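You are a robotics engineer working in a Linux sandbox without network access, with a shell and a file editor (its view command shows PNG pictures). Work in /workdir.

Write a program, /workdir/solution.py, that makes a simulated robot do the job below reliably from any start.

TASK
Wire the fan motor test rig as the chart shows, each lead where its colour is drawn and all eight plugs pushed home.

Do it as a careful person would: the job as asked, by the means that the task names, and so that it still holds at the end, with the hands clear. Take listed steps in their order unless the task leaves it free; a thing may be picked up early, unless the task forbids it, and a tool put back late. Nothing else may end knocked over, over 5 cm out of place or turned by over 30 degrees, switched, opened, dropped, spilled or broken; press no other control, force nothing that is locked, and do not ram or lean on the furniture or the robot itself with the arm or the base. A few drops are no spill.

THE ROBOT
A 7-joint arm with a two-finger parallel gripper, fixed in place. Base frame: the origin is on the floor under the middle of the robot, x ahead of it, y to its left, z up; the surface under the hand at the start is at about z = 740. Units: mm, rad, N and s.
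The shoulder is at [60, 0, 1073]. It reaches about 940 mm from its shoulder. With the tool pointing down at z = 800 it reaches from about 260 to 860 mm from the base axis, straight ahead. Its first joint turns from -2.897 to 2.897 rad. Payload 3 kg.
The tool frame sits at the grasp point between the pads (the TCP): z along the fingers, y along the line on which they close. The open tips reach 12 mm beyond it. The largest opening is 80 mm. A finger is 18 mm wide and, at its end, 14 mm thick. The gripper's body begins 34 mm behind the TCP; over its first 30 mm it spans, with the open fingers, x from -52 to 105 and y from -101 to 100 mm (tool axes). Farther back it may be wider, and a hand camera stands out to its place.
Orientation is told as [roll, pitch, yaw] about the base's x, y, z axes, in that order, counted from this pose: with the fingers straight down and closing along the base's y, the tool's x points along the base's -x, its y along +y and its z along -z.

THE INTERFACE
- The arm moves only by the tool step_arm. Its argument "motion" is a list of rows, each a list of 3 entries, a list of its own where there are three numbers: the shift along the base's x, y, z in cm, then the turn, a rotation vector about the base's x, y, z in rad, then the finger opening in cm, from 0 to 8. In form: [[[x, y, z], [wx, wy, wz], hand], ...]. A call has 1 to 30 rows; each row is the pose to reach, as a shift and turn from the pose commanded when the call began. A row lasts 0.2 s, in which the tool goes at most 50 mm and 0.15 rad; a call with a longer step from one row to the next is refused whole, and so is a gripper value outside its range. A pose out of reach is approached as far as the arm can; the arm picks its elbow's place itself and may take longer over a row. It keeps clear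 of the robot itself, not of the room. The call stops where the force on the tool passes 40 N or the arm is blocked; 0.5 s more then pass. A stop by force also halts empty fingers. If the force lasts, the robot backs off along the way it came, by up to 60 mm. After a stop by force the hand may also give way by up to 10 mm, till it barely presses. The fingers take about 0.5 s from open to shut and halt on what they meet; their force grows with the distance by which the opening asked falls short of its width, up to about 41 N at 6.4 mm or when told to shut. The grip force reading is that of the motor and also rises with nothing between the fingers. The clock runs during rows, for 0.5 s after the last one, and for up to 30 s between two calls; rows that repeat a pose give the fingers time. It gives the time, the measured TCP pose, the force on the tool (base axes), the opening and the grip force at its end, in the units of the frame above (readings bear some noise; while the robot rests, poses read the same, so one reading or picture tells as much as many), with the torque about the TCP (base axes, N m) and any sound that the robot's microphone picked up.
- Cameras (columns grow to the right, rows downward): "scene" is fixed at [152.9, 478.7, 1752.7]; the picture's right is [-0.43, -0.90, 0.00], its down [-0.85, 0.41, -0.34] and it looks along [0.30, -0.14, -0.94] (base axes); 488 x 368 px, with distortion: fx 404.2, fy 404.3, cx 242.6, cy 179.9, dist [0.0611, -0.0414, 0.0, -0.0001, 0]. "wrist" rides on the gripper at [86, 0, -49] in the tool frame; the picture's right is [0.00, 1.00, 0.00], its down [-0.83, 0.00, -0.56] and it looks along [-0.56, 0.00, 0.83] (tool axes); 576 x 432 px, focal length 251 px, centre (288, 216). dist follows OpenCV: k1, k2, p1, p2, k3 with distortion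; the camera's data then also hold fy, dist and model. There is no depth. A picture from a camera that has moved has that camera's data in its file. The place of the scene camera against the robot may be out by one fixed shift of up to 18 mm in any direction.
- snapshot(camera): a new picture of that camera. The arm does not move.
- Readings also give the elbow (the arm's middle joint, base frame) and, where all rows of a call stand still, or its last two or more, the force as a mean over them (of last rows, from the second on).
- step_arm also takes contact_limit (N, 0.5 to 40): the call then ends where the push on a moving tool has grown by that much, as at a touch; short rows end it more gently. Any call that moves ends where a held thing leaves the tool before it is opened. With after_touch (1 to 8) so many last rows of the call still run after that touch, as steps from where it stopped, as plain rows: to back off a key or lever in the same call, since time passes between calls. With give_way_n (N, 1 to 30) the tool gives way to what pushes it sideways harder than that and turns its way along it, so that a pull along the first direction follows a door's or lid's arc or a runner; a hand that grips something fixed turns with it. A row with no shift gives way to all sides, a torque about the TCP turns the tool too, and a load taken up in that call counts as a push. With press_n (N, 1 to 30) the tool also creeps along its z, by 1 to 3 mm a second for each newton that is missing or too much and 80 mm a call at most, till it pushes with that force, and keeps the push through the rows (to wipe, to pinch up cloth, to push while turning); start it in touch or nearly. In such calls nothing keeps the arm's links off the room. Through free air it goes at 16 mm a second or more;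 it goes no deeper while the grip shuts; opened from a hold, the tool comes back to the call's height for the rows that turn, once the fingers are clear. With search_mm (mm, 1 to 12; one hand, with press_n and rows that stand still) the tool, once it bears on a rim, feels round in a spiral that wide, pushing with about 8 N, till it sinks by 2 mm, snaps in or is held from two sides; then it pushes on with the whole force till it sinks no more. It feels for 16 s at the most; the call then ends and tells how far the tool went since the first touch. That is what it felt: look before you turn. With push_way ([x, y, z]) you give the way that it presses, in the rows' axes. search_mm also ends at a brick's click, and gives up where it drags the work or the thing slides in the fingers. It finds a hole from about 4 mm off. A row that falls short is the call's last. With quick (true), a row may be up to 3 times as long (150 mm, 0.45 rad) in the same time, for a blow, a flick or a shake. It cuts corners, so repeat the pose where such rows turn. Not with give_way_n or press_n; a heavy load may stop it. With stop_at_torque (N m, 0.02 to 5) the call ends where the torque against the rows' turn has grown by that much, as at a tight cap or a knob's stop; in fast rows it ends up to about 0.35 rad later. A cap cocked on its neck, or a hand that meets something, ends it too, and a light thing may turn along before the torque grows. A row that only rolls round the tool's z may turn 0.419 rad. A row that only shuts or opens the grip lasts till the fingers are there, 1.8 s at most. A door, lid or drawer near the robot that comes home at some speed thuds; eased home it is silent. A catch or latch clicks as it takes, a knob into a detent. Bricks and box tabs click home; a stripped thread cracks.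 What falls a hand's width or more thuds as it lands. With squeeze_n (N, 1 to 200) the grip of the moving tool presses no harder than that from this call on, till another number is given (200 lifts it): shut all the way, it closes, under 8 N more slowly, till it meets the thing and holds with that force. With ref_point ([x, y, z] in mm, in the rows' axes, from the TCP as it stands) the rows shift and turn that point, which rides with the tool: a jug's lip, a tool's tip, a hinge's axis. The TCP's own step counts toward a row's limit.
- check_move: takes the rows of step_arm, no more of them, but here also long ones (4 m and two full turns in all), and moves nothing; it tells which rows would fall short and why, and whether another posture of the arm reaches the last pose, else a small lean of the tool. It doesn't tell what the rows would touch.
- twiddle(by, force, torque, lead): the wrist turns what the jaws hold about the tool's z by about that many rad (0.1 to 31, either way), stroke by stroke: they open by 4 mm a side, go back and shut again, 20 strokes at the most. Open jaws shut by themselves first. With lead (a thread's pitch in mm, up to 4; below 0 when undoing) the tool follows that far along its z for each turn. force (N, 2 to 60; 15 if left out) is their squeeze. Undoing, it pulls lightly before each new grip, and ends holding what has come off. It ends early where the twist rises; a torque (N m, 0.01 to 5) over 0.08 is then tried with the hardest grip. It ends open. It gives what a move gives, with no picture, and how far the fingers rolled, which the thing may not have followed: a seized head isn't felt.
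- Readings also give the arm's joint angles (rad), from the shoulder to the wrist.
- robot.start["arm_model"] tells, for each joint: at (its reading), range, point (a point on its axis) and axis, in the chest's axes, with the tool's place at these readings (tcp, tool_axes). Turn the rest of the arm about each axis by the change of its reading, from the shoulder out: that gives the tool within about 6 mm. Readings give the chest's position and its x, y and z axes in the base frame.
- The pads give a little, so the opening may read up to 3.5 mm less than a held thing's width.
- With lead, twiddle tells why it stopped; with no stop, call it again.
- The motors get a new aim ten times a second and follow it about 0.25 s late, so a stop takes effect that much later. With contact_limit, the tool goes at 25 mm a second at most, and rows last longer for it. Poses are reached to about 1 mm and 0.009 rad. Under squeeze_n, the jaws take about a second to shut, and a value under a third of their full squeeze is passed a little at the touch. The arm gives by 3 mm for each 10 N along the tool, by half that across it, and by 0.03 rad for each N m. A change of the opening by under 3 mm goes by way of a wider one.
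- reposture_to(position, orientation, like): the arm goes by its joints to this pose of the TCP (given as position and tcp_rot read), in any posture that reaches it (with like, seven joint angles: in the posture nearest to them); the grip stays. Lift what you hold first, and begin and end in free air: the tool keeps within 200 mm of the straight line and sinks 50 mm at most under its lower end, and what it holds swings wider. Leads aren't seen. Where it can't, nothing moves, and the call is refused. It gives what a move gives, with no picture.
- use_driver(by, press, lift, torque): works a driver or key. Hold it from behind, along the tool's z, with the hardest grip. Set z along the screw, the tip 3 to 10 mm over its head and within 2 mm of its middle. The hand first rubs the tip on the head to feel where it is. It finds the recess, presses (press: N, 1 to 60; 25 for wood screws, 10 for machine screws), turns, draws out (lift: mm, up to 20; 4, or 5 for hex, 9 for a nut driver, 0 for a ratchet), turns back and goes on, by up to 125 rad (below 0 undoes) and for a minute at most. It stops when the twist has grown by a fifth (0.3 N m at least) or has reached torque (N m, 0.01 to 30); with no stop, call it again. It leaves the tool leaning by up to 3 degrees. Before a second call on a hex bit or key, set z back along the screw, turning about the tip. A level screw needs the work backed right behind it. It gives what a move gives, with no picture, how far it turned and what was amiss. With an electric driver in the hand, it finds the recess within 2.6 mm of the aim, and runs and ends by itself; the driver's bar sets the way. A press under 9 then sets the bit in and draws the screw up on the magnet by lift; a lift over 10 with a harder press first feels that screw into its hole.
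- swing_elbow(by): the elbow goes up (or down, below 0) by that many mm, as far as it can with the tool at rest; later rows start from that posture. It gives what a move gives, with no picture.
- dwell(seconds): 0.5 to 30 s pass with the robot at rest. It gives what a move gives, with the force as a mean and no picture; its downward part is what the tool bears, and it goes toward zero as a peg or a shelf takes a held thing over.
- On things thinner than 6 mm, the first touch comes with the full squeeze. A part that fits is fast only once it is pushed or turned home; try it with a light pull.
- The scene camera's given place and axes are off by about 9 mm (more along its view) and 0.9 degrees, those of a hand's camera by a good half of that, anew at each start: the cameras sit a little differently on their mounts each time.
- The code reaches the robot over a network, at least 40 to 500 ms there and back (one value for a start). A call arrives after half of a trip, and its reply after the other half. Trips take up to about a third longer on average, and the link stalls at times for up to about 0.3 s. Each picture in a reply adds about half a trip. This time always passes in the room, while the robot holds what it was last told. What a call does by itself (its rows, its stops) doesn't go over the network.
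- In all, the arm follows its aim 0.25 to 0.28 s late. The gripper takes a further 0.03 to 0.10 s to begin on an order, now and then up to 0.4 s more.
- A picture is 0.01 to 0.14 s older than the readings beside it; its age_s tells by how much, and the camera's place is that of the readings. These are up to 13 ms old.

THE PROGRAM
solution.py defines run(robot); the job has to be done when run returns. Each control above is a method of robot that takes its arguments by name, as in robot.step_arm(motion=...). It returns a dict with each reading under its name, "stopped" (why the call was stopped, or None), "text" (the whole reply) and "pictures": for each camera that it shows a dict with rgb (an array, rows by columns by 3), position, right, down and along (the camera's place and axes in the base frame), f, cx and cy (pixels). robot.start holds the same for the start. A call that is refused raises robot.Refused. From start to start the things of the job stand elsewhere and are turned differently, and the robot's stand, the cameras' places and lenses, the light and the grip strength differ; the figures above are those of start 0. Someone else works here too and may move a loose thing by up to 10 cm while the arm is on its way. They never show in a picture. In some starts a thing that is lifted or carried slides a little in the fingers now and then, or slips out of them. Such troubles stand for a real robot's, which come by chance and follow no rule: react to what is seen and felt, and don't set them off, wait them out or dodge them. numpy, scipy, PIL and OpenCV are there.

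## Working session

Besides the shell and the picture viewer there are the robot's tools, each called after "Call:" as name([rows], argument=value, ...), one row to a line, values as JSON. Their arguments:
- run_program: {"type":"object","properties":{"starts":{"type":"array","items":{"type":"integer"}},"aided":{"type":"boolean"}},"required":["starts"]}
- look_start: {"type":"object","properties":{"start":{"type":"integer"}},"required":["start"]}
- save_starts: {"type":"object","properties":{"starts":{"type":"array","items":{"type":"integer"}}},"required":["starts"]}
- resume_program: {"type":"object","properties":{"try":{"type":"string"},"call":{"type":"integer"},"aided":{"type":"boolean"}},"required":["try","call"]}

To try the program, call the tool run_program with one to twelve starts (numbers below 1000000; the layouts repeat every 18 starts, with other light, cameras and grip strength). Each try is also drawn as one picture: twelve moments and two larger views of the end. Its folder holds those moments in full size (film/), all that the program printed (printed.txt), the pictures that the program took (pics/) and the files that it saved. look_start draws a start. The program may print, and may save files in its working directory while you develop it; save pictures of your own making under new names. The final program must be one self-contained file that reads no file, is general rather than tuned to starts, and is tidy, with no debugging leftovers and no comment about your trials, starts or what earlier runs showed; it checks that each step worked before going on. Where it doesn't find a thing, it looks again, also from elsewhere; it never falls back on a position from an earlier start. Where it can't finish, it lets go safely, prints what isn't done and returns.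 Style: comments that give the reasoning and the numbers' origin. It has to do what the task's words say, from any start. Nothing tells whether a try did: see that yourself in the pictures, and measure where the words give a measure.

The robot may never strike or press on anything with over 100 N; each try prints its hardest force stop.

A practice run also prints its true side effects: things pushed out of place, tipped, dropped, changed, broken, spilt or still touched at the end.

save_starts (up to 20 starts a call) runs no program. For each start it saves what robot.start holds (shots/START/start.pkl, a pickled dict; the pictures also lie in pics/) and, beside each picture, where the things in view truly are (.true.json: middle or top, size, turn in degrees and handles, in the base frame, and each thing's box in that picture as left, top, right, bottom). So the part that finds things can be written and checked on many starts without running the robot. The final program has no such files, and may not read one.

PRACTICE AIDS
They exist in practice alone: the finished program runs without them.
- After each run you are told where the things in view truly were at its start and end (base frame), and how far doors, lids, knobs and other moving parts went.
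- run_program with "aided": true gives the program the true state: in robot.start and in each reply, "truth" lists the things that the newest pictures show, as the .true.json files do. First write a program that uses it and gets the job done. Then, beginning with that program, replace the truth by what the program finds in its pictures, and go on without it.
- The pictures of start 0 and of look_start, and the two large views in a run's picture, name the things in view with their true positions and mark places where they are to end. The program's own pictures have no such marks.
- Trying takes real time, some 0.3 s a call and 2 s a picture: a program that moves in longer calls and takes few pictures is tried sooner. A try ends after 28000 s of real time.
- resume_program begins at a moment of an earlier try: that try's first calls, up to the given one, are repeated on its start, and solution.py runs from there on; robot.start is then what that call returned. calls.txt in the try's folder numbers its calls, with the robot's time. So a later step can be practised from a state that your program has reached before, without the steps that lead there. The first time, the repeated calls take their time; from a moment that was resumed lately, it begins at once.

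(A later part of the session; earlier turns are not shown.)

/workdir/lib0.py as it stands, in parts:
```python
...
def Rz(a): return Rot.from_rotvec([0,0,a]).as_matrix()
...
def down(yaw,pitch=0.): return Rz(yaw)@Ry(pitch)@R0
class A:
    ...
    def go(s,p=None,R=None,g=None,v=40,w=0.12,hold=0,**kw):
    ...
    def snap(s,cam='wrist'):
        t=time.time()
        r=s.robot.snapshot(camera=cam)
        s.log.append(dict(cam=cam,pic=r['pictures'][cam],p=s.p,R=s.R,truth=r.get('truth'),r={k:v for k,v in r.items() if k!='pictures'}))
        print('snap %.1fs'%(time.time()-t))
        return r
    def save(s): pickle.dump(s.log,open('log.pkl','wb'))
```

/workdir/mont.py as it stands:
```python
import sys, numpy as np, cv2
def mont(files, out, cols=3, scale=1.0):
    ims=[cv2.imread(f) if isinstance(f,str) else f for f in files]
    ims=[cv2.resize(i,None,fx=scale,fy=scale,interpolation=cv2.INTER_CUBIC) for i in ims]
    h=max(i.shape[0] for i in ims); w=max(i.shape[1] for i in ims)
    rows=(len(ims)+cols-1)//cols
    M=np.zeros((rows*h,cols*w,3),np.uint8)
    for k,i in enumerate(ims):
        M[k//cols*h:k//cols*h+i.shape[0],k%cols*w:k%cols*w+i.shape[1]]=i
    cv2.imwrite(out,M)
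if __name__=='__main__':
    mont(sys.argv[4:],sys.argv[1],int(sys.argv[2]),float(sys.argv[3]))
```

View /workdir/v/a.png

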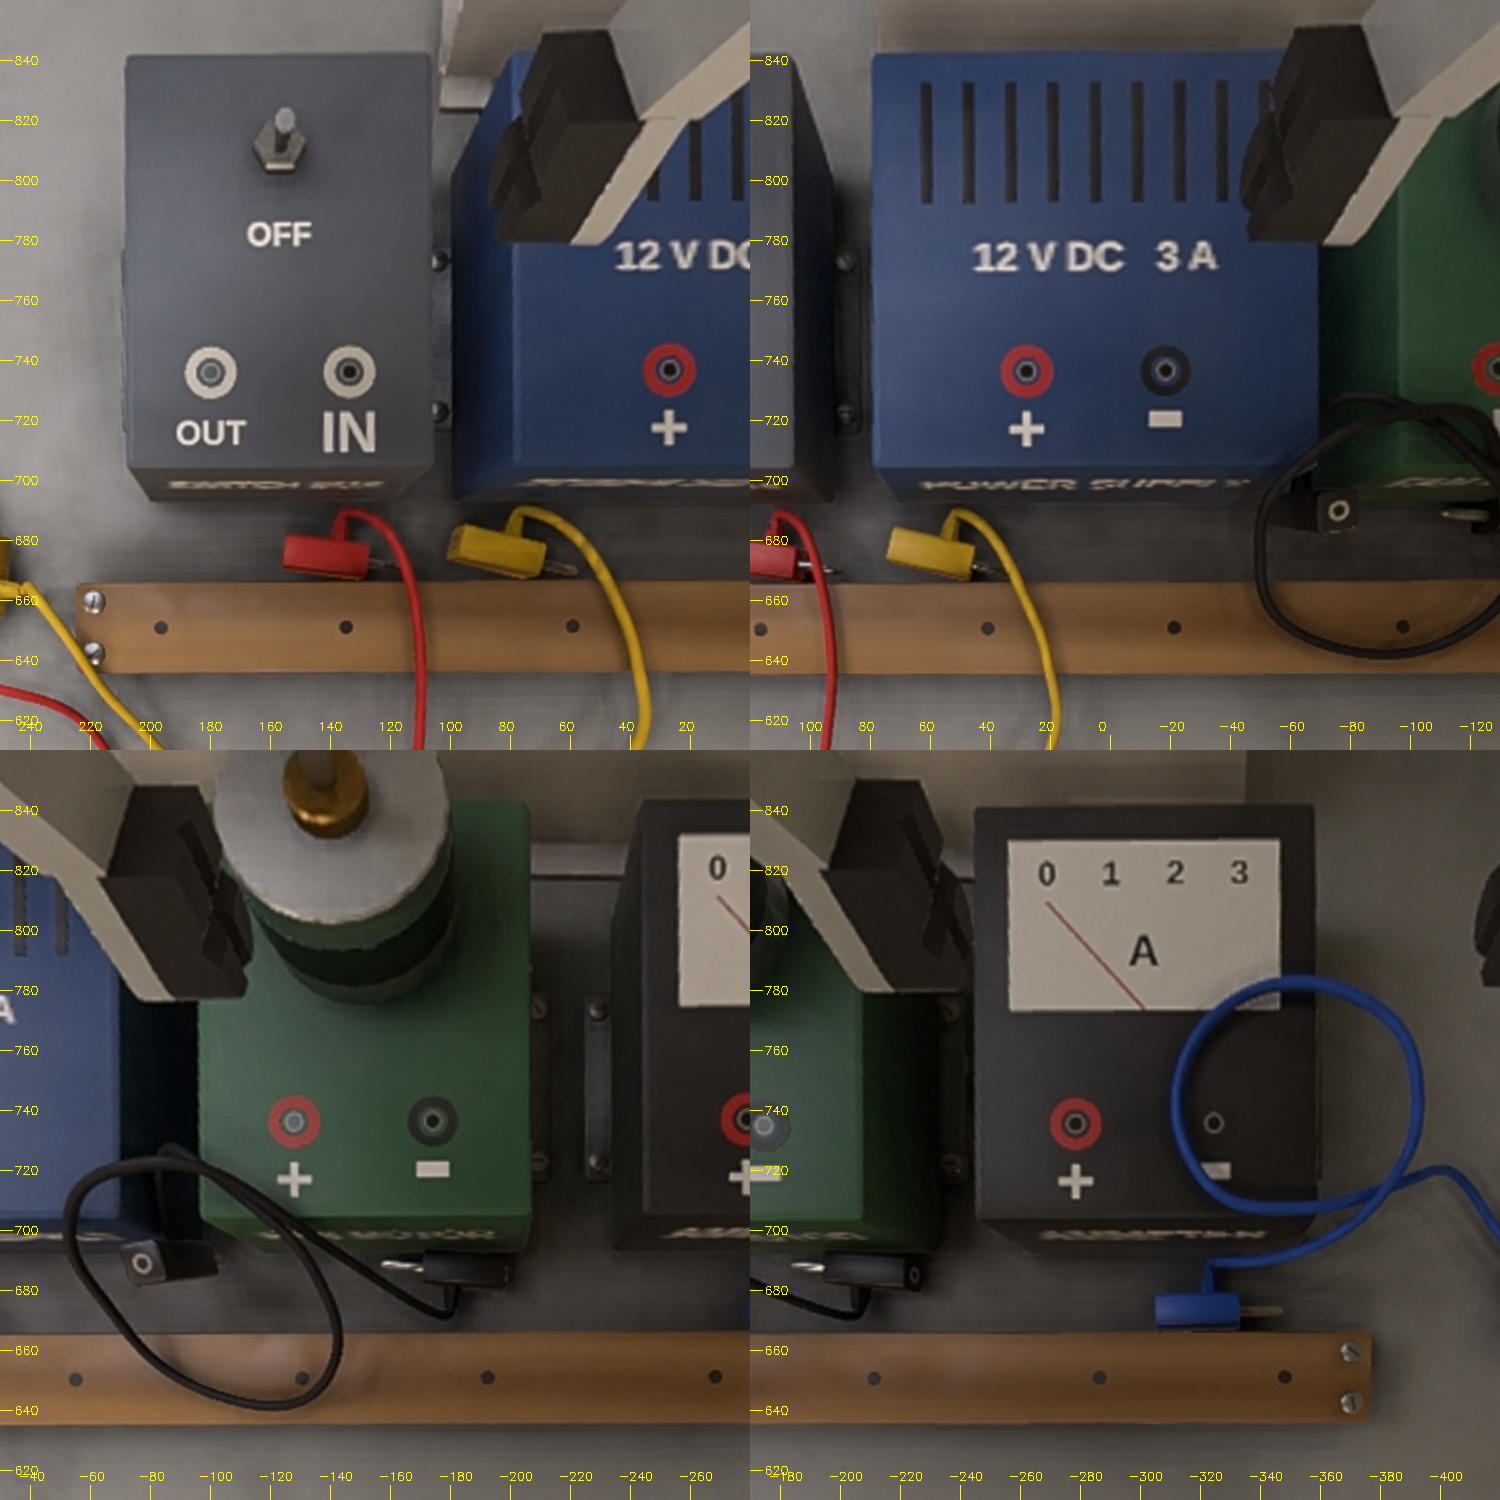

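```bash
cd /workdir; cat >> lib0.py <<'E'
def frame(yaw): return Rz(yaw)
E
cat lib0.py > solution.py; cat >> solution.py <<'E'
def run(robot):
    a=A(robot)
    F=Rz(np.radians(45))
    # pitch<0: tool z leans toward heading, camera up
    for deg in (0,-25,-35,-40,-45,-50,-55,-60,-70,10,20,30,40,50):
        yaw=np.radians(45-90) if deg<=0 else np.radians(45-90)
        R=down(yaw,np.radians(deg))
        c=F@[505,-80,0]
        a.go(c+[0,0,850],R,g=1.4)
        a.go(c+[0,0,820 if deg>20 or deg<-50 else 785],R)
        r=a.go(c+[0,0,735],R,v=4,contact_limit=3)
        print('TOUCH',deg,r['position'][2]-740,r['force'],r['torque'],r['joint angles'])
        if deg in(-45,-70,40): a.snap('scene')
        a.go(c+[0,0,850],R)
    a.save()
E
```

```text
(no output)
```

Call:
run_program(starts=[36])

```text
start 36: the program ran to its end; ended at 81 s after 59 calls; force stops 2, the hardest at 40 N; side effects: none; picture: runs/004_start36/film.png
truly, at the start (base frame, mm): red test lead middle [305.0, 566.0, 760.0]; red plug middle [276.0, 709.0, 747.0], turned -123.0 degrees; red plug middle [395.0, 572.0, 747.0], turned -53.0 degrees; yellow test lead middle [353.0, 519.0, 755.0]; yellow plug middle [278.0, 662.0, 748.0], turned -51.0 degrees; yellow plug middle [446.0, 522.0, 747.0], turned 28.0 degrees; blue test lead middle [774.0, 255.0, 783.0]; blue plug middle [821.0, 161.0, 747.0], turned -85.0 degrees; blue plug middle [714.0, 253.0, 747.0], turned -134.0 degrees; black test lead middle [562.0, 412.0, 783.0]; black plug middle [612.0, 368.0, 747.0], turned 79.0 degrees; black plug middle [550.0, 442.0, 766.0], turned 144.0 degrees
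truly, at the end (base frame, mm): red test lead middle [305.0, 566.0, 760.0]; red plug middle [276.0, 709.0, 747.0], turned -123.0 degrees; red plug middle [395.0, 572.0, 747.0], turned -53.0 degrees; yellow test lead middle [353.0, 519.0, 755.0]; yellow plug middle [278.0, 662.0, 748.0], turned -51.0 degrees; yellow plug middle [446.0, 522.0, 747.0], turned 28.0 degrees; blue test lead middle [774.0, 255.0, 783.0]; blue plug middle [714.0, 253.0, 747.0], turned -134.0 degrees; black test lead middle [562.0, 412.0, 783.0]; black plug middle [612.0, 368.0, 747.0], turned 79.0 degrees; black plug middle [550.0, 442.0, 766.0], turned 144.0 degrees
782] [0.3, -1.0, -0.4] 14.4 None []
go 2 0.4s 54.7 [414.3, 300.0, 850.6] [0.0, 0.347, -0.782] [-1.2, -0.1, -0.9] 14.4 None []
go 2 0.4s 55.7 [416.3, 299.8, 784.7] [0.0, 0.351, -0.789] [0.5, 0.7, 0.3] 14.4 None []
go 13 0.8s 58.1 [412.9, 300.3, 754.7] [0.0, 0.351, -0.789] [0.0, -0.5, 1.2] 14.4 stopped in row 10: the force on the tool passed its limit at 40 N (the readings are from after the stop); the commanded pose is now the measured one []
TOUCH 20 14.700000000000045 [0.0, -0.5, 1.2] [-0.01, 0.03, 0.01] [1.3, 0.588, -0.604, 2.325, 1.199, 0.731, 0.48]
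go 3 1.0s 59.4 [412.3, 301.6, 850.2] [0.0, 0.351, -0.789] [-0.4, 1.9, -0.3] 14.4 None []
go 2 0.4s 60.5 [414.8, 299.6, 849.8] [-0.002, 0.522, -0.787] [0.3, -0.4, 0.3] 14.4 None []
go 1 0.3s 61.3 [413.8, 300.5, 819.5] [0.003, 0.527, -0.782] [-0.6, -0.3, 0.7] 14.4 None []
go 22 1.2s 65.7 [414.1, 300.2, 755.0] [0.003, 0.525, -0.782] [0.4, -0.3, 0.7] 14.5 stopped in row 19: the force on the tool changed by as much as was asked; the commanded pose now lies on the row's line, as far along as the tool got []
TOUCH 30 15.0 [0.4, -0.3, 0.7] [0.0, 0.01, 0.02] [1.21, 0.613, -0.6, 2.283, 1.246, 0.92, 0.382]
go 3 1.0s 66.9 [413.1, 301.9, 852.3] [-0.005, 0.52, -0.787] [-1.0, -0.6, -0.5] 14.4 None []
go 2 0.4s 67.8 [413.8, 299.8, 849.8] [-0.002, 0.695, -0.784] [0.4, 0.0, 0.4] 14.4 None []
go 1 0.3s 68.6 [412.7, 300.7, 819.0] [0.007, 0.7, -0.785] [0.7, -0.3, 0.4] 14.4 None []
go 22 1.4s 72.9 [415.5, 298.7, 755.3] [0.002, 0.7, -0.789] [0.4, 0.0, 1.0] 14.5 stopped in row 19: the force on the tool changed by as much as was asked; the commanded pose now lies on the row's line, as far along as the tool got []
TOUCH 40 15.299999999999955 [0.4, 0.0, 1.0] [-0.03, -0.02, -0.01] [1.112, 0.656, -0.59, 2.231, 1.274, 1.114, 0.318]
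snap 1.1s
go 3 0.4s 74.1 [413.6, 302.9, 849.9] [0.0, 0.698, -0.782] [0.3, 0.3, 0.4] 14.4 None []
go 2 0.4s 75.1 [413.4, 301.0, 849.8] [-0.004, 0.869, -0.789] [0.5, 1.2, -0.6] 14.4 None []
go 1 0.3s 76.0 [413.4, 299.2, 818.9] [0.003, 0.875, -0.784] [-0.2, 0.1, -0.5] 14.4 None []
go 21 1.2s 80.2 [414.1, 298.9, 754.8] [0.002, 0.873, -0.786] [0.4, -0.5, 1.6] 14.4 stopped in row 18: the force on the tool changed by as much as was asked; the commanded pose now lies on the row's line, as far along as the tool got []
TOUCH 50 14.799999999999955 [0.4, -0.5, 1.6] [-0.01, 0.0, 0.02] [1.004, 0.71, -0.555, 2.169, 1.285, 1.297, 0.267]
go 3 0.9s 81.4 [412.8, 300.2, 851.2] [0.002, 0.871, -0.785] [0.3, 0.4, -0.4] 14.4 None []
```

```bash
cd /workdir; grep TOUCH runs/004_start36/printed.txt; grep "40 N" runs/004_start36/printed.txt | cut -c1-150; python3 mont.py v/a.png 2 1.5 runs/004_start36/pics/*scene.png
```

```text
TOUCH 0 12.600000000000023 [-0.2, 0.0, 0.3] [0.0, 0.01, -0.02] [0.422, 0.485, 0.202, 2.449, -0.419, 0.232, 1.798]
TOUCH -25 14.899999999999977 [0.8, -0.3, -0.1] [0.01, 0.02, 0.04] [1.656, 0.677, -0.742, 2.452, 0.066, 0.258, 1.73]
TOUCH -35 15.399999999999977 [-1.3, 0.0, 1.0] [-0.03, -0.03, 0.0] [1.911, 0.873, -0.885, 2.423, 0.22, 0.335, 1.73]
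TOUCH -40 23.600000000000023 [-0.4, -0.1, 0.5] [0.02, 0.03, 0.01] [2.012, 0.955, -0.948, 2.409, 0.26, 0.4, 1.733]
TOUCH -45 33.0 [0.1, 0.5, 0.4] [0.0, -0.02, 0.02] [2.105, 1.044, -1.0, 2.391, 0.29, 0.469, 1.74]
TOUCH -50 41.10000000000002 [-1.1, -0.5, 2.3] [0.2, 0.19, 0.12] [2.168, 1.117, -1.035, 2.377, 0.291, 0.525, 1.763]
TOUCH -55 49.39999999999998 [-0.5, -1.3, 2.4] [0.08, 0.09, 0.06] [2.241, 1.213, -1.068, 2.363, 0.333, 0.595, 1.756]
TOUCH -60 60.0 [-0.4, 1.1, -0.2] [0.01, 0.04, 0.02] [2.293, 1.274, -1.091, 2.351, 0.291, 0.658, 1.806]
TOUCH -70 78.60000000000002 [1.1, 0.1, 0.2] [0.01, 0.01, 0.02] [2.358, 1.386, -1.121, 2.318, 0.216, 0.764, 1.868]
TOUCH 10 13.600000000000023 [1.3, -0.2, 0.2] [-0.01, 0.0, -0.01] [1.372, 0.585, -0.595, 2.354, 1.107, 0.555, 0.616]
TOUCH 20 14.700000000000045 [0.0, -0.5, 1.2] [-0.01, 0.03, 0.01] [1.3, 0.588, -0.604, 2.325, 1.199, 0.731, 0.48]
TOUCH 30 15.0 [0.4, -0.3, 0.7] [0.0, 0.01, 0.02] [1.21, 0.613, -0.6, 2.283, 1.246, 0.92, 0.382]
TOUCH 40 15.299999999999955 [0.4, 0.0, 1.0] [-0.03, -0.02, -0.01] [1.112, 0.656, -0.59, 2.231, 1.274, 1.114, 0.318]
TOUCH 50 14.799999999999955 [0.4, -0.5, 1.6] [-0.01, 0.0, 0.02] [1.004, 0.71, -0.555, 2.169, 1.285, 1.297, 0.267]
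go 13 0.8s 12.6 [413.3, 300.5, 754.9] [0.0, -0.433, -0.782] [0.8, -0.3, -0.1] 14.4 stopped in row 10: the force on the tool passed its limit at 40 N (
go 13 0.8s 58.1 [412.9, 300.3, 754.7] [0.0, 0.351, -0.789] [0.0, -0.5, 1.2] 14.4 stopped in row 10: the force on the tool passed its limit at 40 N (th
```

View /workdir/v/a.png

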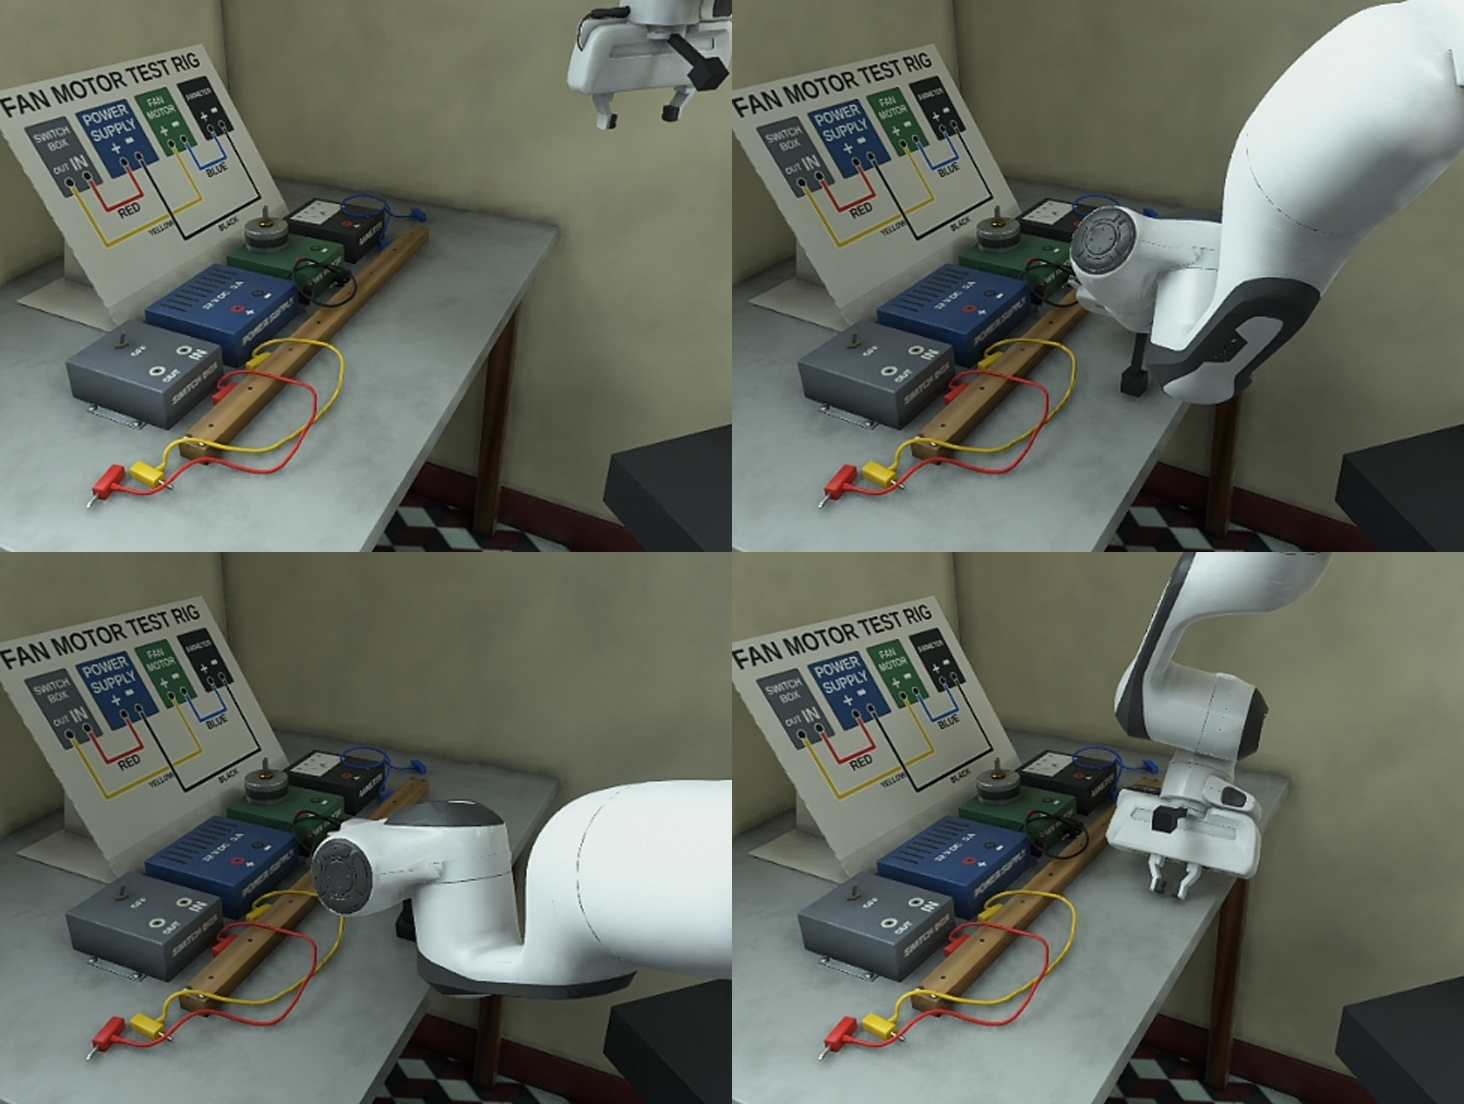

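```bash
mkdir -p /workdir/src; cd /workdir
cat > src/a_base.py <<'E'
import cv2
import numpy as np
from scipy import ndimage
from scipy.optimize import least_squares
from scipy.spatial import cKDTree
from scipy.spatial.transform import Rotation

UP = np.array([0.0, 0.0, 1.0])
TOOL_DOWN = np.diag([-1.0, 1.0, -1.0])     # the tool's axes at tcp_rot = 0
TABLE_Z = 740.0                            # from the task; refined with the rig


def unit(v):
    v = np.asarray(v, float)
    return v / (np.linalg.norm(v, axis=-1, keepdims=True) + 1e-12)


def turn(vector):
    return Rotation.from_rotvec(vector).as_matrix()


def turn_of(matrix):
    return Rotation.from_matrix(matrix).as_rotvec()


def yawed(angle):
    return turn([0.0, 0.0, angle])


def tool_axes(heading, pitch=0.0, roll=0.0):
    """Tool axes; pitch > 0 lifts the camera's side, roll leans to the side."""
    return yawed(heading) @ turn([roll, 0, 0]) @ turn([0, pitch, 0]) @ TOOL_DOWN


class View:
    """A picture with its camera's pose (columns of R: right, down, along)."""

    def __init__(self, picture):
        self.rgb = np.ascontiguousarray(picture["rgb"][..., :3], np.uint8)
        axes = np.array([picture[k] for k in ("right", "down", "along")], float).T
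        u, _, vt = np.linalg.svd(axes)
        self.told = (u @ vt, np.array(picture["position"], float))
        self.R, self.t = self.told
        # Pixel centres lie at half numbers in the given cx and cy.
        self.K = np.array([[picture["f"], 0, picture["cx"] - 0.5],
                           [0, picture.get("fy", picture["f"]), picture["cy"] - 0.5], [0, 0, 1]])
        if picture.get("dist") is not None:
            self.rgb = cv2.undistort(self.rgb, self.K, np.array(picture["dist"], float))
        self.size = self.rgb.shape[1::-1]

    def place(self, mount, rig=None):
        """Apply the mount's error (turn, shift); with rig, go into its frame."""
        R, t = self.told
        R, t = R @ turn(mount[:3]), t + R @ mount[3:]
        self.R, self.t = (R, t) if rig is None else (rig.R.T @ R, rig.R.T @ (t - rig.t))
        return self

    def project(self, points):
        c = (np.asarray(points, float) - self.t) @ self.R @ self.K.T
        return c[..., :2] / np.maximum(c[..., 2:], 1e-3)

    def depth(self, points):
        return (np.asarray(points, float) - self.t) @ self.R[:, 2]

    def rays(self, pixels):
        pixels = np.asarray(pixels, float)
        xy = (pixels - self.K[:2, 2]) / self.K[[0, 1], [0, 1]]
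        return np.concatenate([xy, np.ones_like(xy[..., :1])], -1) @ self.R.T

    def flatten(self, image, origin, col_step, row_step, size, border=0):
        """Resample an image of this view on a plane's grid (size: columns, rows)."""
        H = self.K @ self.R.T @ np.column_stack([col_step, row_step, origin - self.t])
        out = cv2.warpPerspective(image, H, size, flags=cv2.INTER_LINEAR | cv2.WARP_INVERSE_MAP,
                                  borderValue=(border,) * 4)
        if min(H[2] @ [c, r, 1] for c in (0, size[0]) for r in (0, size[1])) < 1:
            behind = H[2, 0] * np.arange(size[0]) + H[2, 1] * np.arange(size[1])[:, None] + H[2, 2] < 1
            out[behind] = border
        return out
E
cat > src/b_rig.py <<'E'
# The rig in its own frame: origin on the table below the middle of the row of
# sockets, x towards the chart, y to the left. All sizes were triangulated from
# hand camera pictures of the rig.
BOX_TOP, RAIL_TOP = 52.0, 22.0
BOX_X = (-32.0, 107.0)
BOX_Y = {"switch": (181.6, 283.6), "supply": (5.6, 154.6), "motor": (-130.4, -20.4),
         "meter": (-282.4, -169.4)}
RAIL_X, RAIL_Y = (-103.0, -67.0), (-310.0, 310.0)
SOCKET_Y = (255.7, 209.6, 103.5, 57.3, -52.6, -98.6, -202.7, -248.8)
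HOLE_X, HOLE_Y = -85.0, (276.0, 204.0, 116.0, 44.0, -44.0, -116.0, -204.0, -276.0)


class Rig:
    def __init__(self, x, y, z, heading):
        self.pose = np.array([x, y, z, heading], float)
        self.R, self.t = yawed(heading), self.pose[:3]

    def to_base(self, points):
        return np.asarray(points, float) @ self.R.T + self.t


def rig_colours(rgb):
    """How much each pixel looks like the blue box, the green box and the rail."""
    r, g, b = np.log(cv2.GaussianBlur(rgb.astype("f4"), (0, 0), 0.7) + 8).transpose(2, 0, 1)
    blue = np.clip((np.minimum(b - r, 2 * (b - g)) - 0.35) / 0.2, 0, 1)
    green = np.clip((np.minimum(g - r, 2 * (g - b)) - 0.15) / 0.15, 0, 1)
    wood = np.clip((np.minimum(2 * (r - g), r - b) - 0.25) / 0.2, 0, 1) * (g - b > 0.12)
    return [c.astype("f4") for c in (blue, green, wood)]


def match_rig(view, centre, reach, headings, cell):
    """Best (score 0..1, Rig) for the two coloured boxes and the rail in a view."""
    colours = rig_colours(view.rgb)
    parts = [(BOX_TOP, BOX_X, BOX_Y["supply"], 30), (BOX_TOP, BOX_X, BOX_Y["motor"], 30),
             (RAIL_TOP, RAIL_X, RAIL_Y, 30)]
    half = int((reach + 360) / cell)
    inner = int(reach / cell)
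    best = (-1.0, None)
    for heading in headings:
        R = yawed(heading)
        score = 0
        for colour, (z, xs, ys, rim) in zip(colours, parts):
            middle = R @ [np.mean(xs), np.mean(ys), z] + [centre[0], centre[1], TABLE_Z]
            flat = view.flatten(colour, middle - half * cell * (R[:, 0] + R[:, 1]),
                                cell * R[:, 0], cell * R[:, 1], (2 * half + 1,) * 2)
            small = [int(np.ptp(s) / cell / 2) * 2 + 1 for s in (xs, ys)]
            large = [s + 2 * int(rim / cell) for s in small]
            inside = cv2.boxFilter(flat, -1, tuple(small), normalize=False)
            around = cv2.boxFilter(flat, -1, tuple(large), normalize=False) - inside
            fit = inside / np.prod(small) - around / (np.prod(large) - np.prod(small))
            score = score + fit[half - inner:half + inner + 1, half - inner:half + inner + 1] / 3
        row, col = np.unravel_index(np.argmax(score), score.shape)
        if score[row, col] > best[0]:
            x, y, _ = R @ [(col - inner) * cell, (row - inner) * cell, 0]
            best = (float(score[row, col]), Rig(centre[0] + x, centre[1] + y, TABLE_Z, heading))
    return best


def spot_rig(view):
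    """Search the arm's whole reach coarsely, then finely round the best fit."""
    _, rig = match_rig(view, (0, 0), 900, np.radians(np.arange(0, 360, 3)), 10.0)
    return match_rig(view, rig.t, 40, rig.pose[3] + np.radians(np.arange(-4, 4.1, 0.5)), 2.0)
E
cat > dev.py <<'E'
import glob,pickle,json,time,sys,os
for _f in sorted(glob.glob('/workdir/src/[a-y]_*.py')): exec(compile(open(_f).read(),_f,'exec'))
from mont import mont
np.set_printoptions(precision=2,suppress=True,linewidth=200)
E
cat > t_rig.py <<'E'
from dev import *
for s in sorted(map(int,os.listdir('shots'))):
    st=pickle.load(open(f'shots/{s}/start.pkl','rb'))
    o=[]
    for c in ('scene','wrist'):
        t=time.time(); sc,rig=spot_rig(View(st['pictures'][c])); o+=[round(sc,2),rig.t[:2].round(),round(np.degrees(rig.pose[3]),1)]
    print(s,s%18,*o,round(time.time()-t,2))
E
python3 t_rig.py
```

```text
0 0 0.67 [574. 470.] 44.5 0.56 [557. 470.] 46.0 0.76
1 1 0.51 [503. 481.] 47.0 0.33 [492. 472.] 45.5 0.77
2 2 0.57 [547. 400.] 44.5 0.38 [559. 388.] 46.0 0.73
3 3 0.53 [583. 390.] 44.5 0.54 [554. 399.] 45.0 0.77
4 4 0.49 [547. 544.] 44.5 0.48 [546. 537.] 46.5 0.75
5 5 0.59 [568. 478.] 46.0 0.63 [561. 468.] 45.5 1.7
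6 6 0.47 [483. 381.] 40.0 0.51 [490. 401.] 44.5 1.28
7 7 0.5 [486. 523.] 44.5 0.58 [528. 502.] 45.0 1.31
8 8 0.67 [598. 378.] 45.5 0.61 [618. 363.] 45.5 1.12
9 9 0.37 [517. 490.] 46.0 0.45 [498. 461.] 45.0 1.8
10 10 0.54 [ 634. -164.] 0.5 0.39 [ 623. -185.] 358.5 1.2
11 11 0.52 [509. 392.] 46.5 0.64 [506. 393.] 44.5 1.11
12 12 0.6 [580. 371.] 45.5 0.63 [608. 348.] 44.5 1.34
13 13 0.48 [604. 431.] 46.0 0.48 [608. 421.] 44.5 1.74
14 14 0.56 [633. 509.] 46.0 0.51 [593. 502.] 45.0 1.15
15 15 0.44 [570. 499.] 46.0 0.33 [524. 489.] 47.5 1.0
16 16 0.56 [608. 512.] 46.0 0.38 [593. 491.] 45.0 1.34
17 17 0.5 [532. 355.] 46.5 0.52 [535. 354.] 45.5 0.8
18 0 0.65 [544. 468.] 44.5 0.57 [560. 457.] 45.5 0.64
19 1 0.51 [513. 477.] 44.5 0.23 [499. 431.] 48.5 0.62
36 0 0.54 [549. 467.] 44.5 0.29 [553. 443.] 46.5 0.73
100028 2 0.48 [587. 412.] 45.5 0.5 [544. 397.] 43.5 0.74
```

```bash
cd /workdir; cat > exp1.py <<'E'
import pickle,time
class A:
    def __init__(s,robot):
        s.robot=robot; s.r=robot.start; s.g=8; s.log=[]; s.cp=s.p; s.cR=s.R
    @property
    def p(s): return np.array(s.r['position'],float)
    @property
    def R(s): return Rotation.from_euler('xyz',s.r['tcp_rot']).as_matrix()@TOOL_DOWN
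    def go(s,p=None,R=None,g=None,v=40,w=0.12,hold=0,**kw):
        p=s.cp if p is None else np.array(p,float); R=s.cR if R is None else R
        if g is not None: s.g=g
        while True:
            d=p-s.cp; rv=turn_of(R@s.cR.T)
            n=max(1,int(np.ceil(max(np.linalg.norm(d)/v,np.linalg.norm(rv)/w))))
            m=min(n,30-hold)
            rows=[[list(d*(i+1)/n/10),list(rv*(i+1)/n),s.g] for i in range(m)]
            rows+=[rows[-1]]*hold
            s.r=s.robot.step_arm(motion=rows,**kw)
            s.cp=s.cp+d*m/n; s.cR=turn(rv*m/n)@s.cR
            if s.r['stopped'] or np.linalg.norm(s.cp-s.p)>6:
                print('STOP',s.r['stopped'],s.cp-s.p); s.cp=s.p; s.cR=s.R; return s.r
            if m==n: return s.r
    def snap(s,cam='wrist',tag=''):
        r=s.robot.snapshot(camera=cam)
        s.log.append(dict(cam=cam,tag=tag,pic=r['pictures'][cam],p=s.p,R=s.R,cp=s.cp,cR=s.cR,truth=r.get('truth'),r={k:v for k,v in r.items() if k!='pictures'}))
        return View(r['pictures'][cam])
    def save(s): pickle.dump(s.log,open('log.pkl','wb'))
CAM=np.array([86.,0,-49])
E
cat > exp2.py <<'E'
def run(robot):
    a=A(robot)
    sc,rig=max((spot_rig(View(robot.start['pictures'][c])) for c in('scene','wrist')),key=lambda x:x[0])
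    def look(cam,heading,pitch,roll=0,tag=''):
        R=rig.R@tool_axes(*np.radians([heading,pitch,roll]))
        a.go(rig.to_base(cam)-R@CAM,R); return a.snap(tag=tag)
    v=look([-170,0,400],0,20,tag='over')
    sc,rig=match_rig(v,rig.t,60,rig.pose[3]+np.radians(np.arange(-6,6.1,.5)),2.0)
    print(sc,rig.pose)
    a.log[-1]['rig']=rig.pose
    look([-200,0,330],0,-15,tag='chart')
    for y in (360,220,80,-60,-200,-340): look([-220,y,250],0,20,tag='s1')
    for y in (-400,-280,-160,-40,80,200,320): look([-50,y,240],0,30,tag='s2')
    for y in (200,0,-200):
        look([-130,y+100,230],-50,15,tag='c')
        look([-130,y-100,230],50,15,tag='c')
        look([-170,y,170],0,-10,tag='c')
    a.save()
E
cat src/[a-y]_*.py exp1.py exp2.py > solution.py
```

```text
(no output)
```

Call:
run_program(starts=[15,10])

```text
start 15: the program ran to its end; ended at 55 s after 48 calls; force stops 0; side effects: none; picture: runs/005_start15/film.png
truly, at the start (base frame, mm): red test lead middle [371.0, 555.0, 760.0]; red plug middle [319.0, 719.0, 747.0], turned -71.0 degrees; red plug middle [530.0, 443.0, 748.0], turned -166.0 degrees; yellow test lead middle [336.0, 524.0, 750.0]; yellow plug middle [189.0, 674.0, 747.0], turned 145.0 degrees; yellow plug middle [465.0, 496.0, 768.0], turned 56.0 degrees; blue test lead middle [651.0, 52.0, 753.0]; blue plug middle [654.0, 82.0, 747.0], turned -164.0 degrees; blue plug middle [698.0, 156.0, 747.0], turned 132.0 degrees; black test lead middle [445.0, 285.0, 745.0]; black plug middle [440.0, 387.0, 747.0], turned 92.0 degrees; black plug middle [493.0, 381.0, 747.0], turned 11.0 degrees
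truly, at the end (base frame, mm): red test lead middle [371.0, 555.0, 760.0]; red plug middle [319.0, 719.0, 747.0], turned -71.0 degrees; red plug middle [530.0, 443.0, 748.0], turned -166.0 degrees; yellow test lead middle [336.0, 524.0, 750.0]; yellow plug middle [189.0, 674.0, 747.0], turned 145.0 degrees; yellow plug middle [465.0, 496.0, 768.0], turned 56.0 degrees; blue test lead middle [651.0, 52.0, 753.0]; blue plug middle [654.0, 82.0, 747.0], turned -164.0 degrees; blue plug middle [698.0, 156.0, 747.0], turned 132.0 degrees; black test lead middle [445.0, 285.0, 745.0]; black plug middle [440.0, 387.0, 747.0], turned 92.0 degrees; black plug middle [493.0, 381.0, 747.0], turned 11.0 degrees; wiring chart middle [762.0, 632.0, 890.0], turned -39.0 degrees
0.5370828748419174 [530.49915146 501.05831039 740.           0.79412481]
STOP None [63.48404059 27.67904491 -6.83524479]
STOP None [-19.00601331 102.98815663  -6.33524479]
STOP None [-15.89606721  32.99726835   0.56475521]
STOP None [-13.276175    14.11549178  -1.23524479]
STOP None [-79.2662289   82.72460349  -1.73524479]
STOP None [-157.5562828   160.13371521   -1.23524479]

start 10: the program ran to its end; ended at 58 s after 48 calls; force stops 1, the hardest at 40 N; side effects: none; picture: runs/005_start10/film.png
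truly, at the start (base frame, mm): red test lead middle [558.0, -47.0, 768.0]; red plug middle [542.0, -55.0, 771.0], turned 23.0 degrees; red plug middle [591.0, -184.0, 747.0], turned 61.0 degrees; yellow test lead middle [575.0, -251.0, 764.0]; yellow plug middle [585.0, -403.0, 747.0], turned -3.0 degrees; yellow plug middle [582.0, -128.0, 769.0], turned 82.0 degrees; blue test lead middle [496.0, -372.0, 755.0]; blue plug middle [588.0, -215.0, 766.0], turned 78.0 degrees; blue plug middle [502.0, -524.0, 747.0], turned 173.0 degrees; black test lead middle [525.0, -257.0, 763.0]; black plug middle [577.0, -336.0, 770.0], turned 74.0 degrees; black plug middle [548.0, -291.0, 770.0], turned -90.0 degrees
truly, at the end (base frame, mm): red test lead middle [558.0, -47.0, 768.0]; red plug middle [542.0, -55.0, 771.0], turned 23.0 degrees; red plug middle [591.0, -184.0, 747.0], turned 61.0 degrees; yellow test lead middle [575.0, -251.0, 764.0]; yellow plug middle [585.0, -403.0, 747.0], turned -3.0 degrees; yellow plug middle [582.0, -128.0, 769.0], turned 82.0 degrees; blue test lead middle [496.0, -372.0, 755.0]; blue plug middle [588.0, -215.0, 766.0], turned 78.0 degrees; blue plug middle [502.0, -524.0, 747.0], turned 173.0 degrees; black test lead middle [525.0, -257.0, 763.0]; black plug middle [577.0, -336.0, 770.0], turned 74.0 degrees; black plug middle [548.0, -291.0, 770.0], turned -90.0 degrees; wiring chart middle [894.0, -218.0, 890.0], turned -86.0 degrees
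0.5653463368896283 [ 6.31651106e+02 -1.85926686e+02  7.40000000e+02 -1.74532925e-02]
STOP stopped in row 3: the force on the tool passed its limit at 40 N (the readings are from after the stop); the commanded pose is now the measured one [ 88.14833098 -36.76538336 -10.13524479]
STOP None [36.44261975 29.81634005 -2.53524479]
```

```bash
cd /workdir; cut -c1-150 runs/005_start10/calls.txt | head -30; python3 - <<'E'
from dev import *
for r in ('005_start10','005_start15'):
    L=pickle.load(open(f'runs/{r}/log.pkl','rb'))
    for l in L: print(l['tag'],l['p'],l['cp']-l['p'],turn_of(l['cR']@l['R'].T)*1000,l['r'].get('joint angles'))
E
```

```text
1 2.4 s step_arm
2 2.6 s snapshot
3 4.8 s step_arm
4 4.9 s snapshot
5 8.4 s step_arm
6 8.5 s snapshot
7 10.8 s step_arm
8 10.9 s snapshot
9 12.4 s step_arm
10 12.6 s snapshot
11 14.1 s step_arm
12 14.2 s snapshot
13 15.8 s step_arm
14 15.9 s snapshot
15 17.4 s step_arm
16 17.6 s snapshot
17 19.0 s step_arm
18 19.1 s snapshot
19 20.6 s step_arm
20 20.8 s snapshot
21 23.2 s step_arm
22 23.3 s snapshot
23 24.8 s step_arm
24 25.0 s snapshot
25 26.3 s step_arm
26 26.4 s snapshot
27 27.9 s step_arm
28 28.1 s snapshot
29 29.4 s step_arm
30 29.5 s snapshot
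over [ 528.7 -163.8 1063. ] [-0.61 -1.09  1.54] [ 3.74  2.1  -2.64] None
chart [ 527.4 -184.5 1044.8] [0.02 0.39 0.13] [ 1.98  3.17 -0.93] None
s1 [481.9 174.6 912.2] [0.11 2.14 2.34] [1.96 4.03 2.87] None
s1 [481.2  35.8 914.3] [-1.63  0.96  0.24] [2.9  4.01 2.53] None
s1 [ 477.3 -102.3  913.5] [-0.17 -0.92  1.04] [0.08 4.07 3.55] None
s1 [ 475.7 -243.4  913.4] [-1.02  0.2   1.14] [-4.7   0.15  2.26] None
s1 [ 472.1 -382.4  912.8] [ 0.14 -0.77  1.74] [-4.66  2.15  2.25] None
s1 [ 469.8 -522.9  913.6] [-0.   -0.25  0.94] [-4.66  2.15  2.25] None
s2 [ 536.5 -549.1  904.7] [0. 0. 0.] [0. 0. 0.] None
s2 [ 590.3 -495.7  897.1] [0. 0. 0.] [0. 0. 0.] None
s2 [ 630.  -347.8  894.4] [-1.16  1.9   0.16] [-4.41 -5.33 -0.94] None
s2 [ 630.9 -227.2  893.5] [0.03 1.28 1.06] [-1.82 -5.37 -0.45] None
s2 [ 633.5 -103.3  894.4] [-0.47 -2.64  0.16] [-0.1  -5.4   1.55] None
s2 [635.6  11.9 895.8] [-0.48  2.14 -1.24] [-0.06 -3.4   1.55] None
s2 [640.3 132.  897.8] [-3.09  2.02 -3.24] [-0.1  -5.4   1.55] None
c [551.1  60.7 901.6] [ 0.1   0.9  -1.19] [-3.19  3.63  5.18] None
c [549.9 -31.8 901.3] [-0.31  1.25 -0.89] [ 1.01 -9.82  0.05] None
c [559.2  14.3 876.9] [-0.84  1.08 -0.22] [-2.04 -3.49  3.2 ] None
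c [ 548.5 -138.9  902.2] [-0.79  0.53 -1.79] [-7.42 -2.27  4.67] None
c [ 547.8 -231.9  902.1] [-1.7   1.38 -1.69] [ 2.02 -5.6   1.  ] None
c [ 557.5 -185.6  878.1] [-2.63  1.01 -1.42] [-0.06 -3.53 -1.45] None
c [ 546.6 -339.2  901.1] [-2.38  0.86 -0.69] [-8.29  1.99  3.71] None
c [ 544.5 -431.3  901.1] [-1.89  0.81 -0.69] [ 2.66 -4.87  0.73] None
c [ 553.4 -385.6  878.4] [-2.03  1.04 -1.72] [-3.02 -3.48  0.03] None
over [ 496.4  421.1 1065.4] [ 0.12  1.26 -0.86] [ 1.78  4.82 -1.85] None
chart [ 457.1  426.5 1045.8] [ 0.33  0.2  -0.87] [ 1.35 -4.04  0.61] None
s1 [162.4 641.2 915.4] [ 2.03  0.96 -0.86] [ 3.25  3.4  -0.59] None
s1 [263.6 542.5 915.7] [ 0.68  1.53 -1.16] [-2.13  0.78  0.47] None
s1 [363.2 445.9 914.5] [0.94 0.   0.04] [-2.13  0.78  0.47] None
s1 [464.7 347.2 914.5] [-0.71  0.58  0.04] [-2.13  0.78  0.47] None
s1 [563.6 249.3 913.4] [0.25 0.35 1.14] [-2.13  0.78  0.47] None
s1 [663.5 152.5 912.7] [ 0.2  -0.98  1.84] [-2.13  0.78  0.47] None
s2 [752.3 193.  901.4] [0. 0. 0.] [0. 0. 0.] None
s2 [749.2 201.8 900.9] [0. 0. 0.] [0. 0. 0.] None
s2 [660.5 355.9 894. ] [0. 0. 0.] [0. 0. 0.] None
s2 [559.3 474.3 893.8] [-0.29 -1.29  0.76] [ 0.29 -0.28 -1.88] None
s2 [486.7 543.  895.8] [0. 0. 0.] [0. 0. 0.] None
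s2 [467.1 558.5 896.3] [0. 0. 0.] [0. 0. 0.] None
s2 [459.8 565.2 895.8] [0. 0. 0.] [0. 0. 0.] None
c [296.3 611.9 900.5] [-0.72  1.19 -0.09] [4.   1.48 2.43] None
c [362.  548.2 897.8] [-0.69  0.29  2.61] [-2.17  3.67 -4.24] None
c [334.2 585.7 874.3] [-0.18  0.76  2.38] [0.33 2.43 0.47] None
c [437.5 472.5 896.5] [0.73 0.4  3.91] [1.26 3.71 1.2 ] None
c [504.2 407.1 897.7] [-0.24  1.21  2.71] [-1.6  -2.1  -4.69] None
c [477.6 444.7 874.5] [-0.93  1.58  2.18] [-2.43 -0.37  1.78] None
c [580.2 332.2 899.2] [0.68 0.52 1.21] [2.23 3.63 2.95] None
c [646.2 267.5 897.7] [0.41 0.63 2.71] [ 3.19  0.31 -2.21] None
c [619.5 305.6 875.4] [-0.18  0.5   1.28] [-1.09  3.84  2.48] None
```

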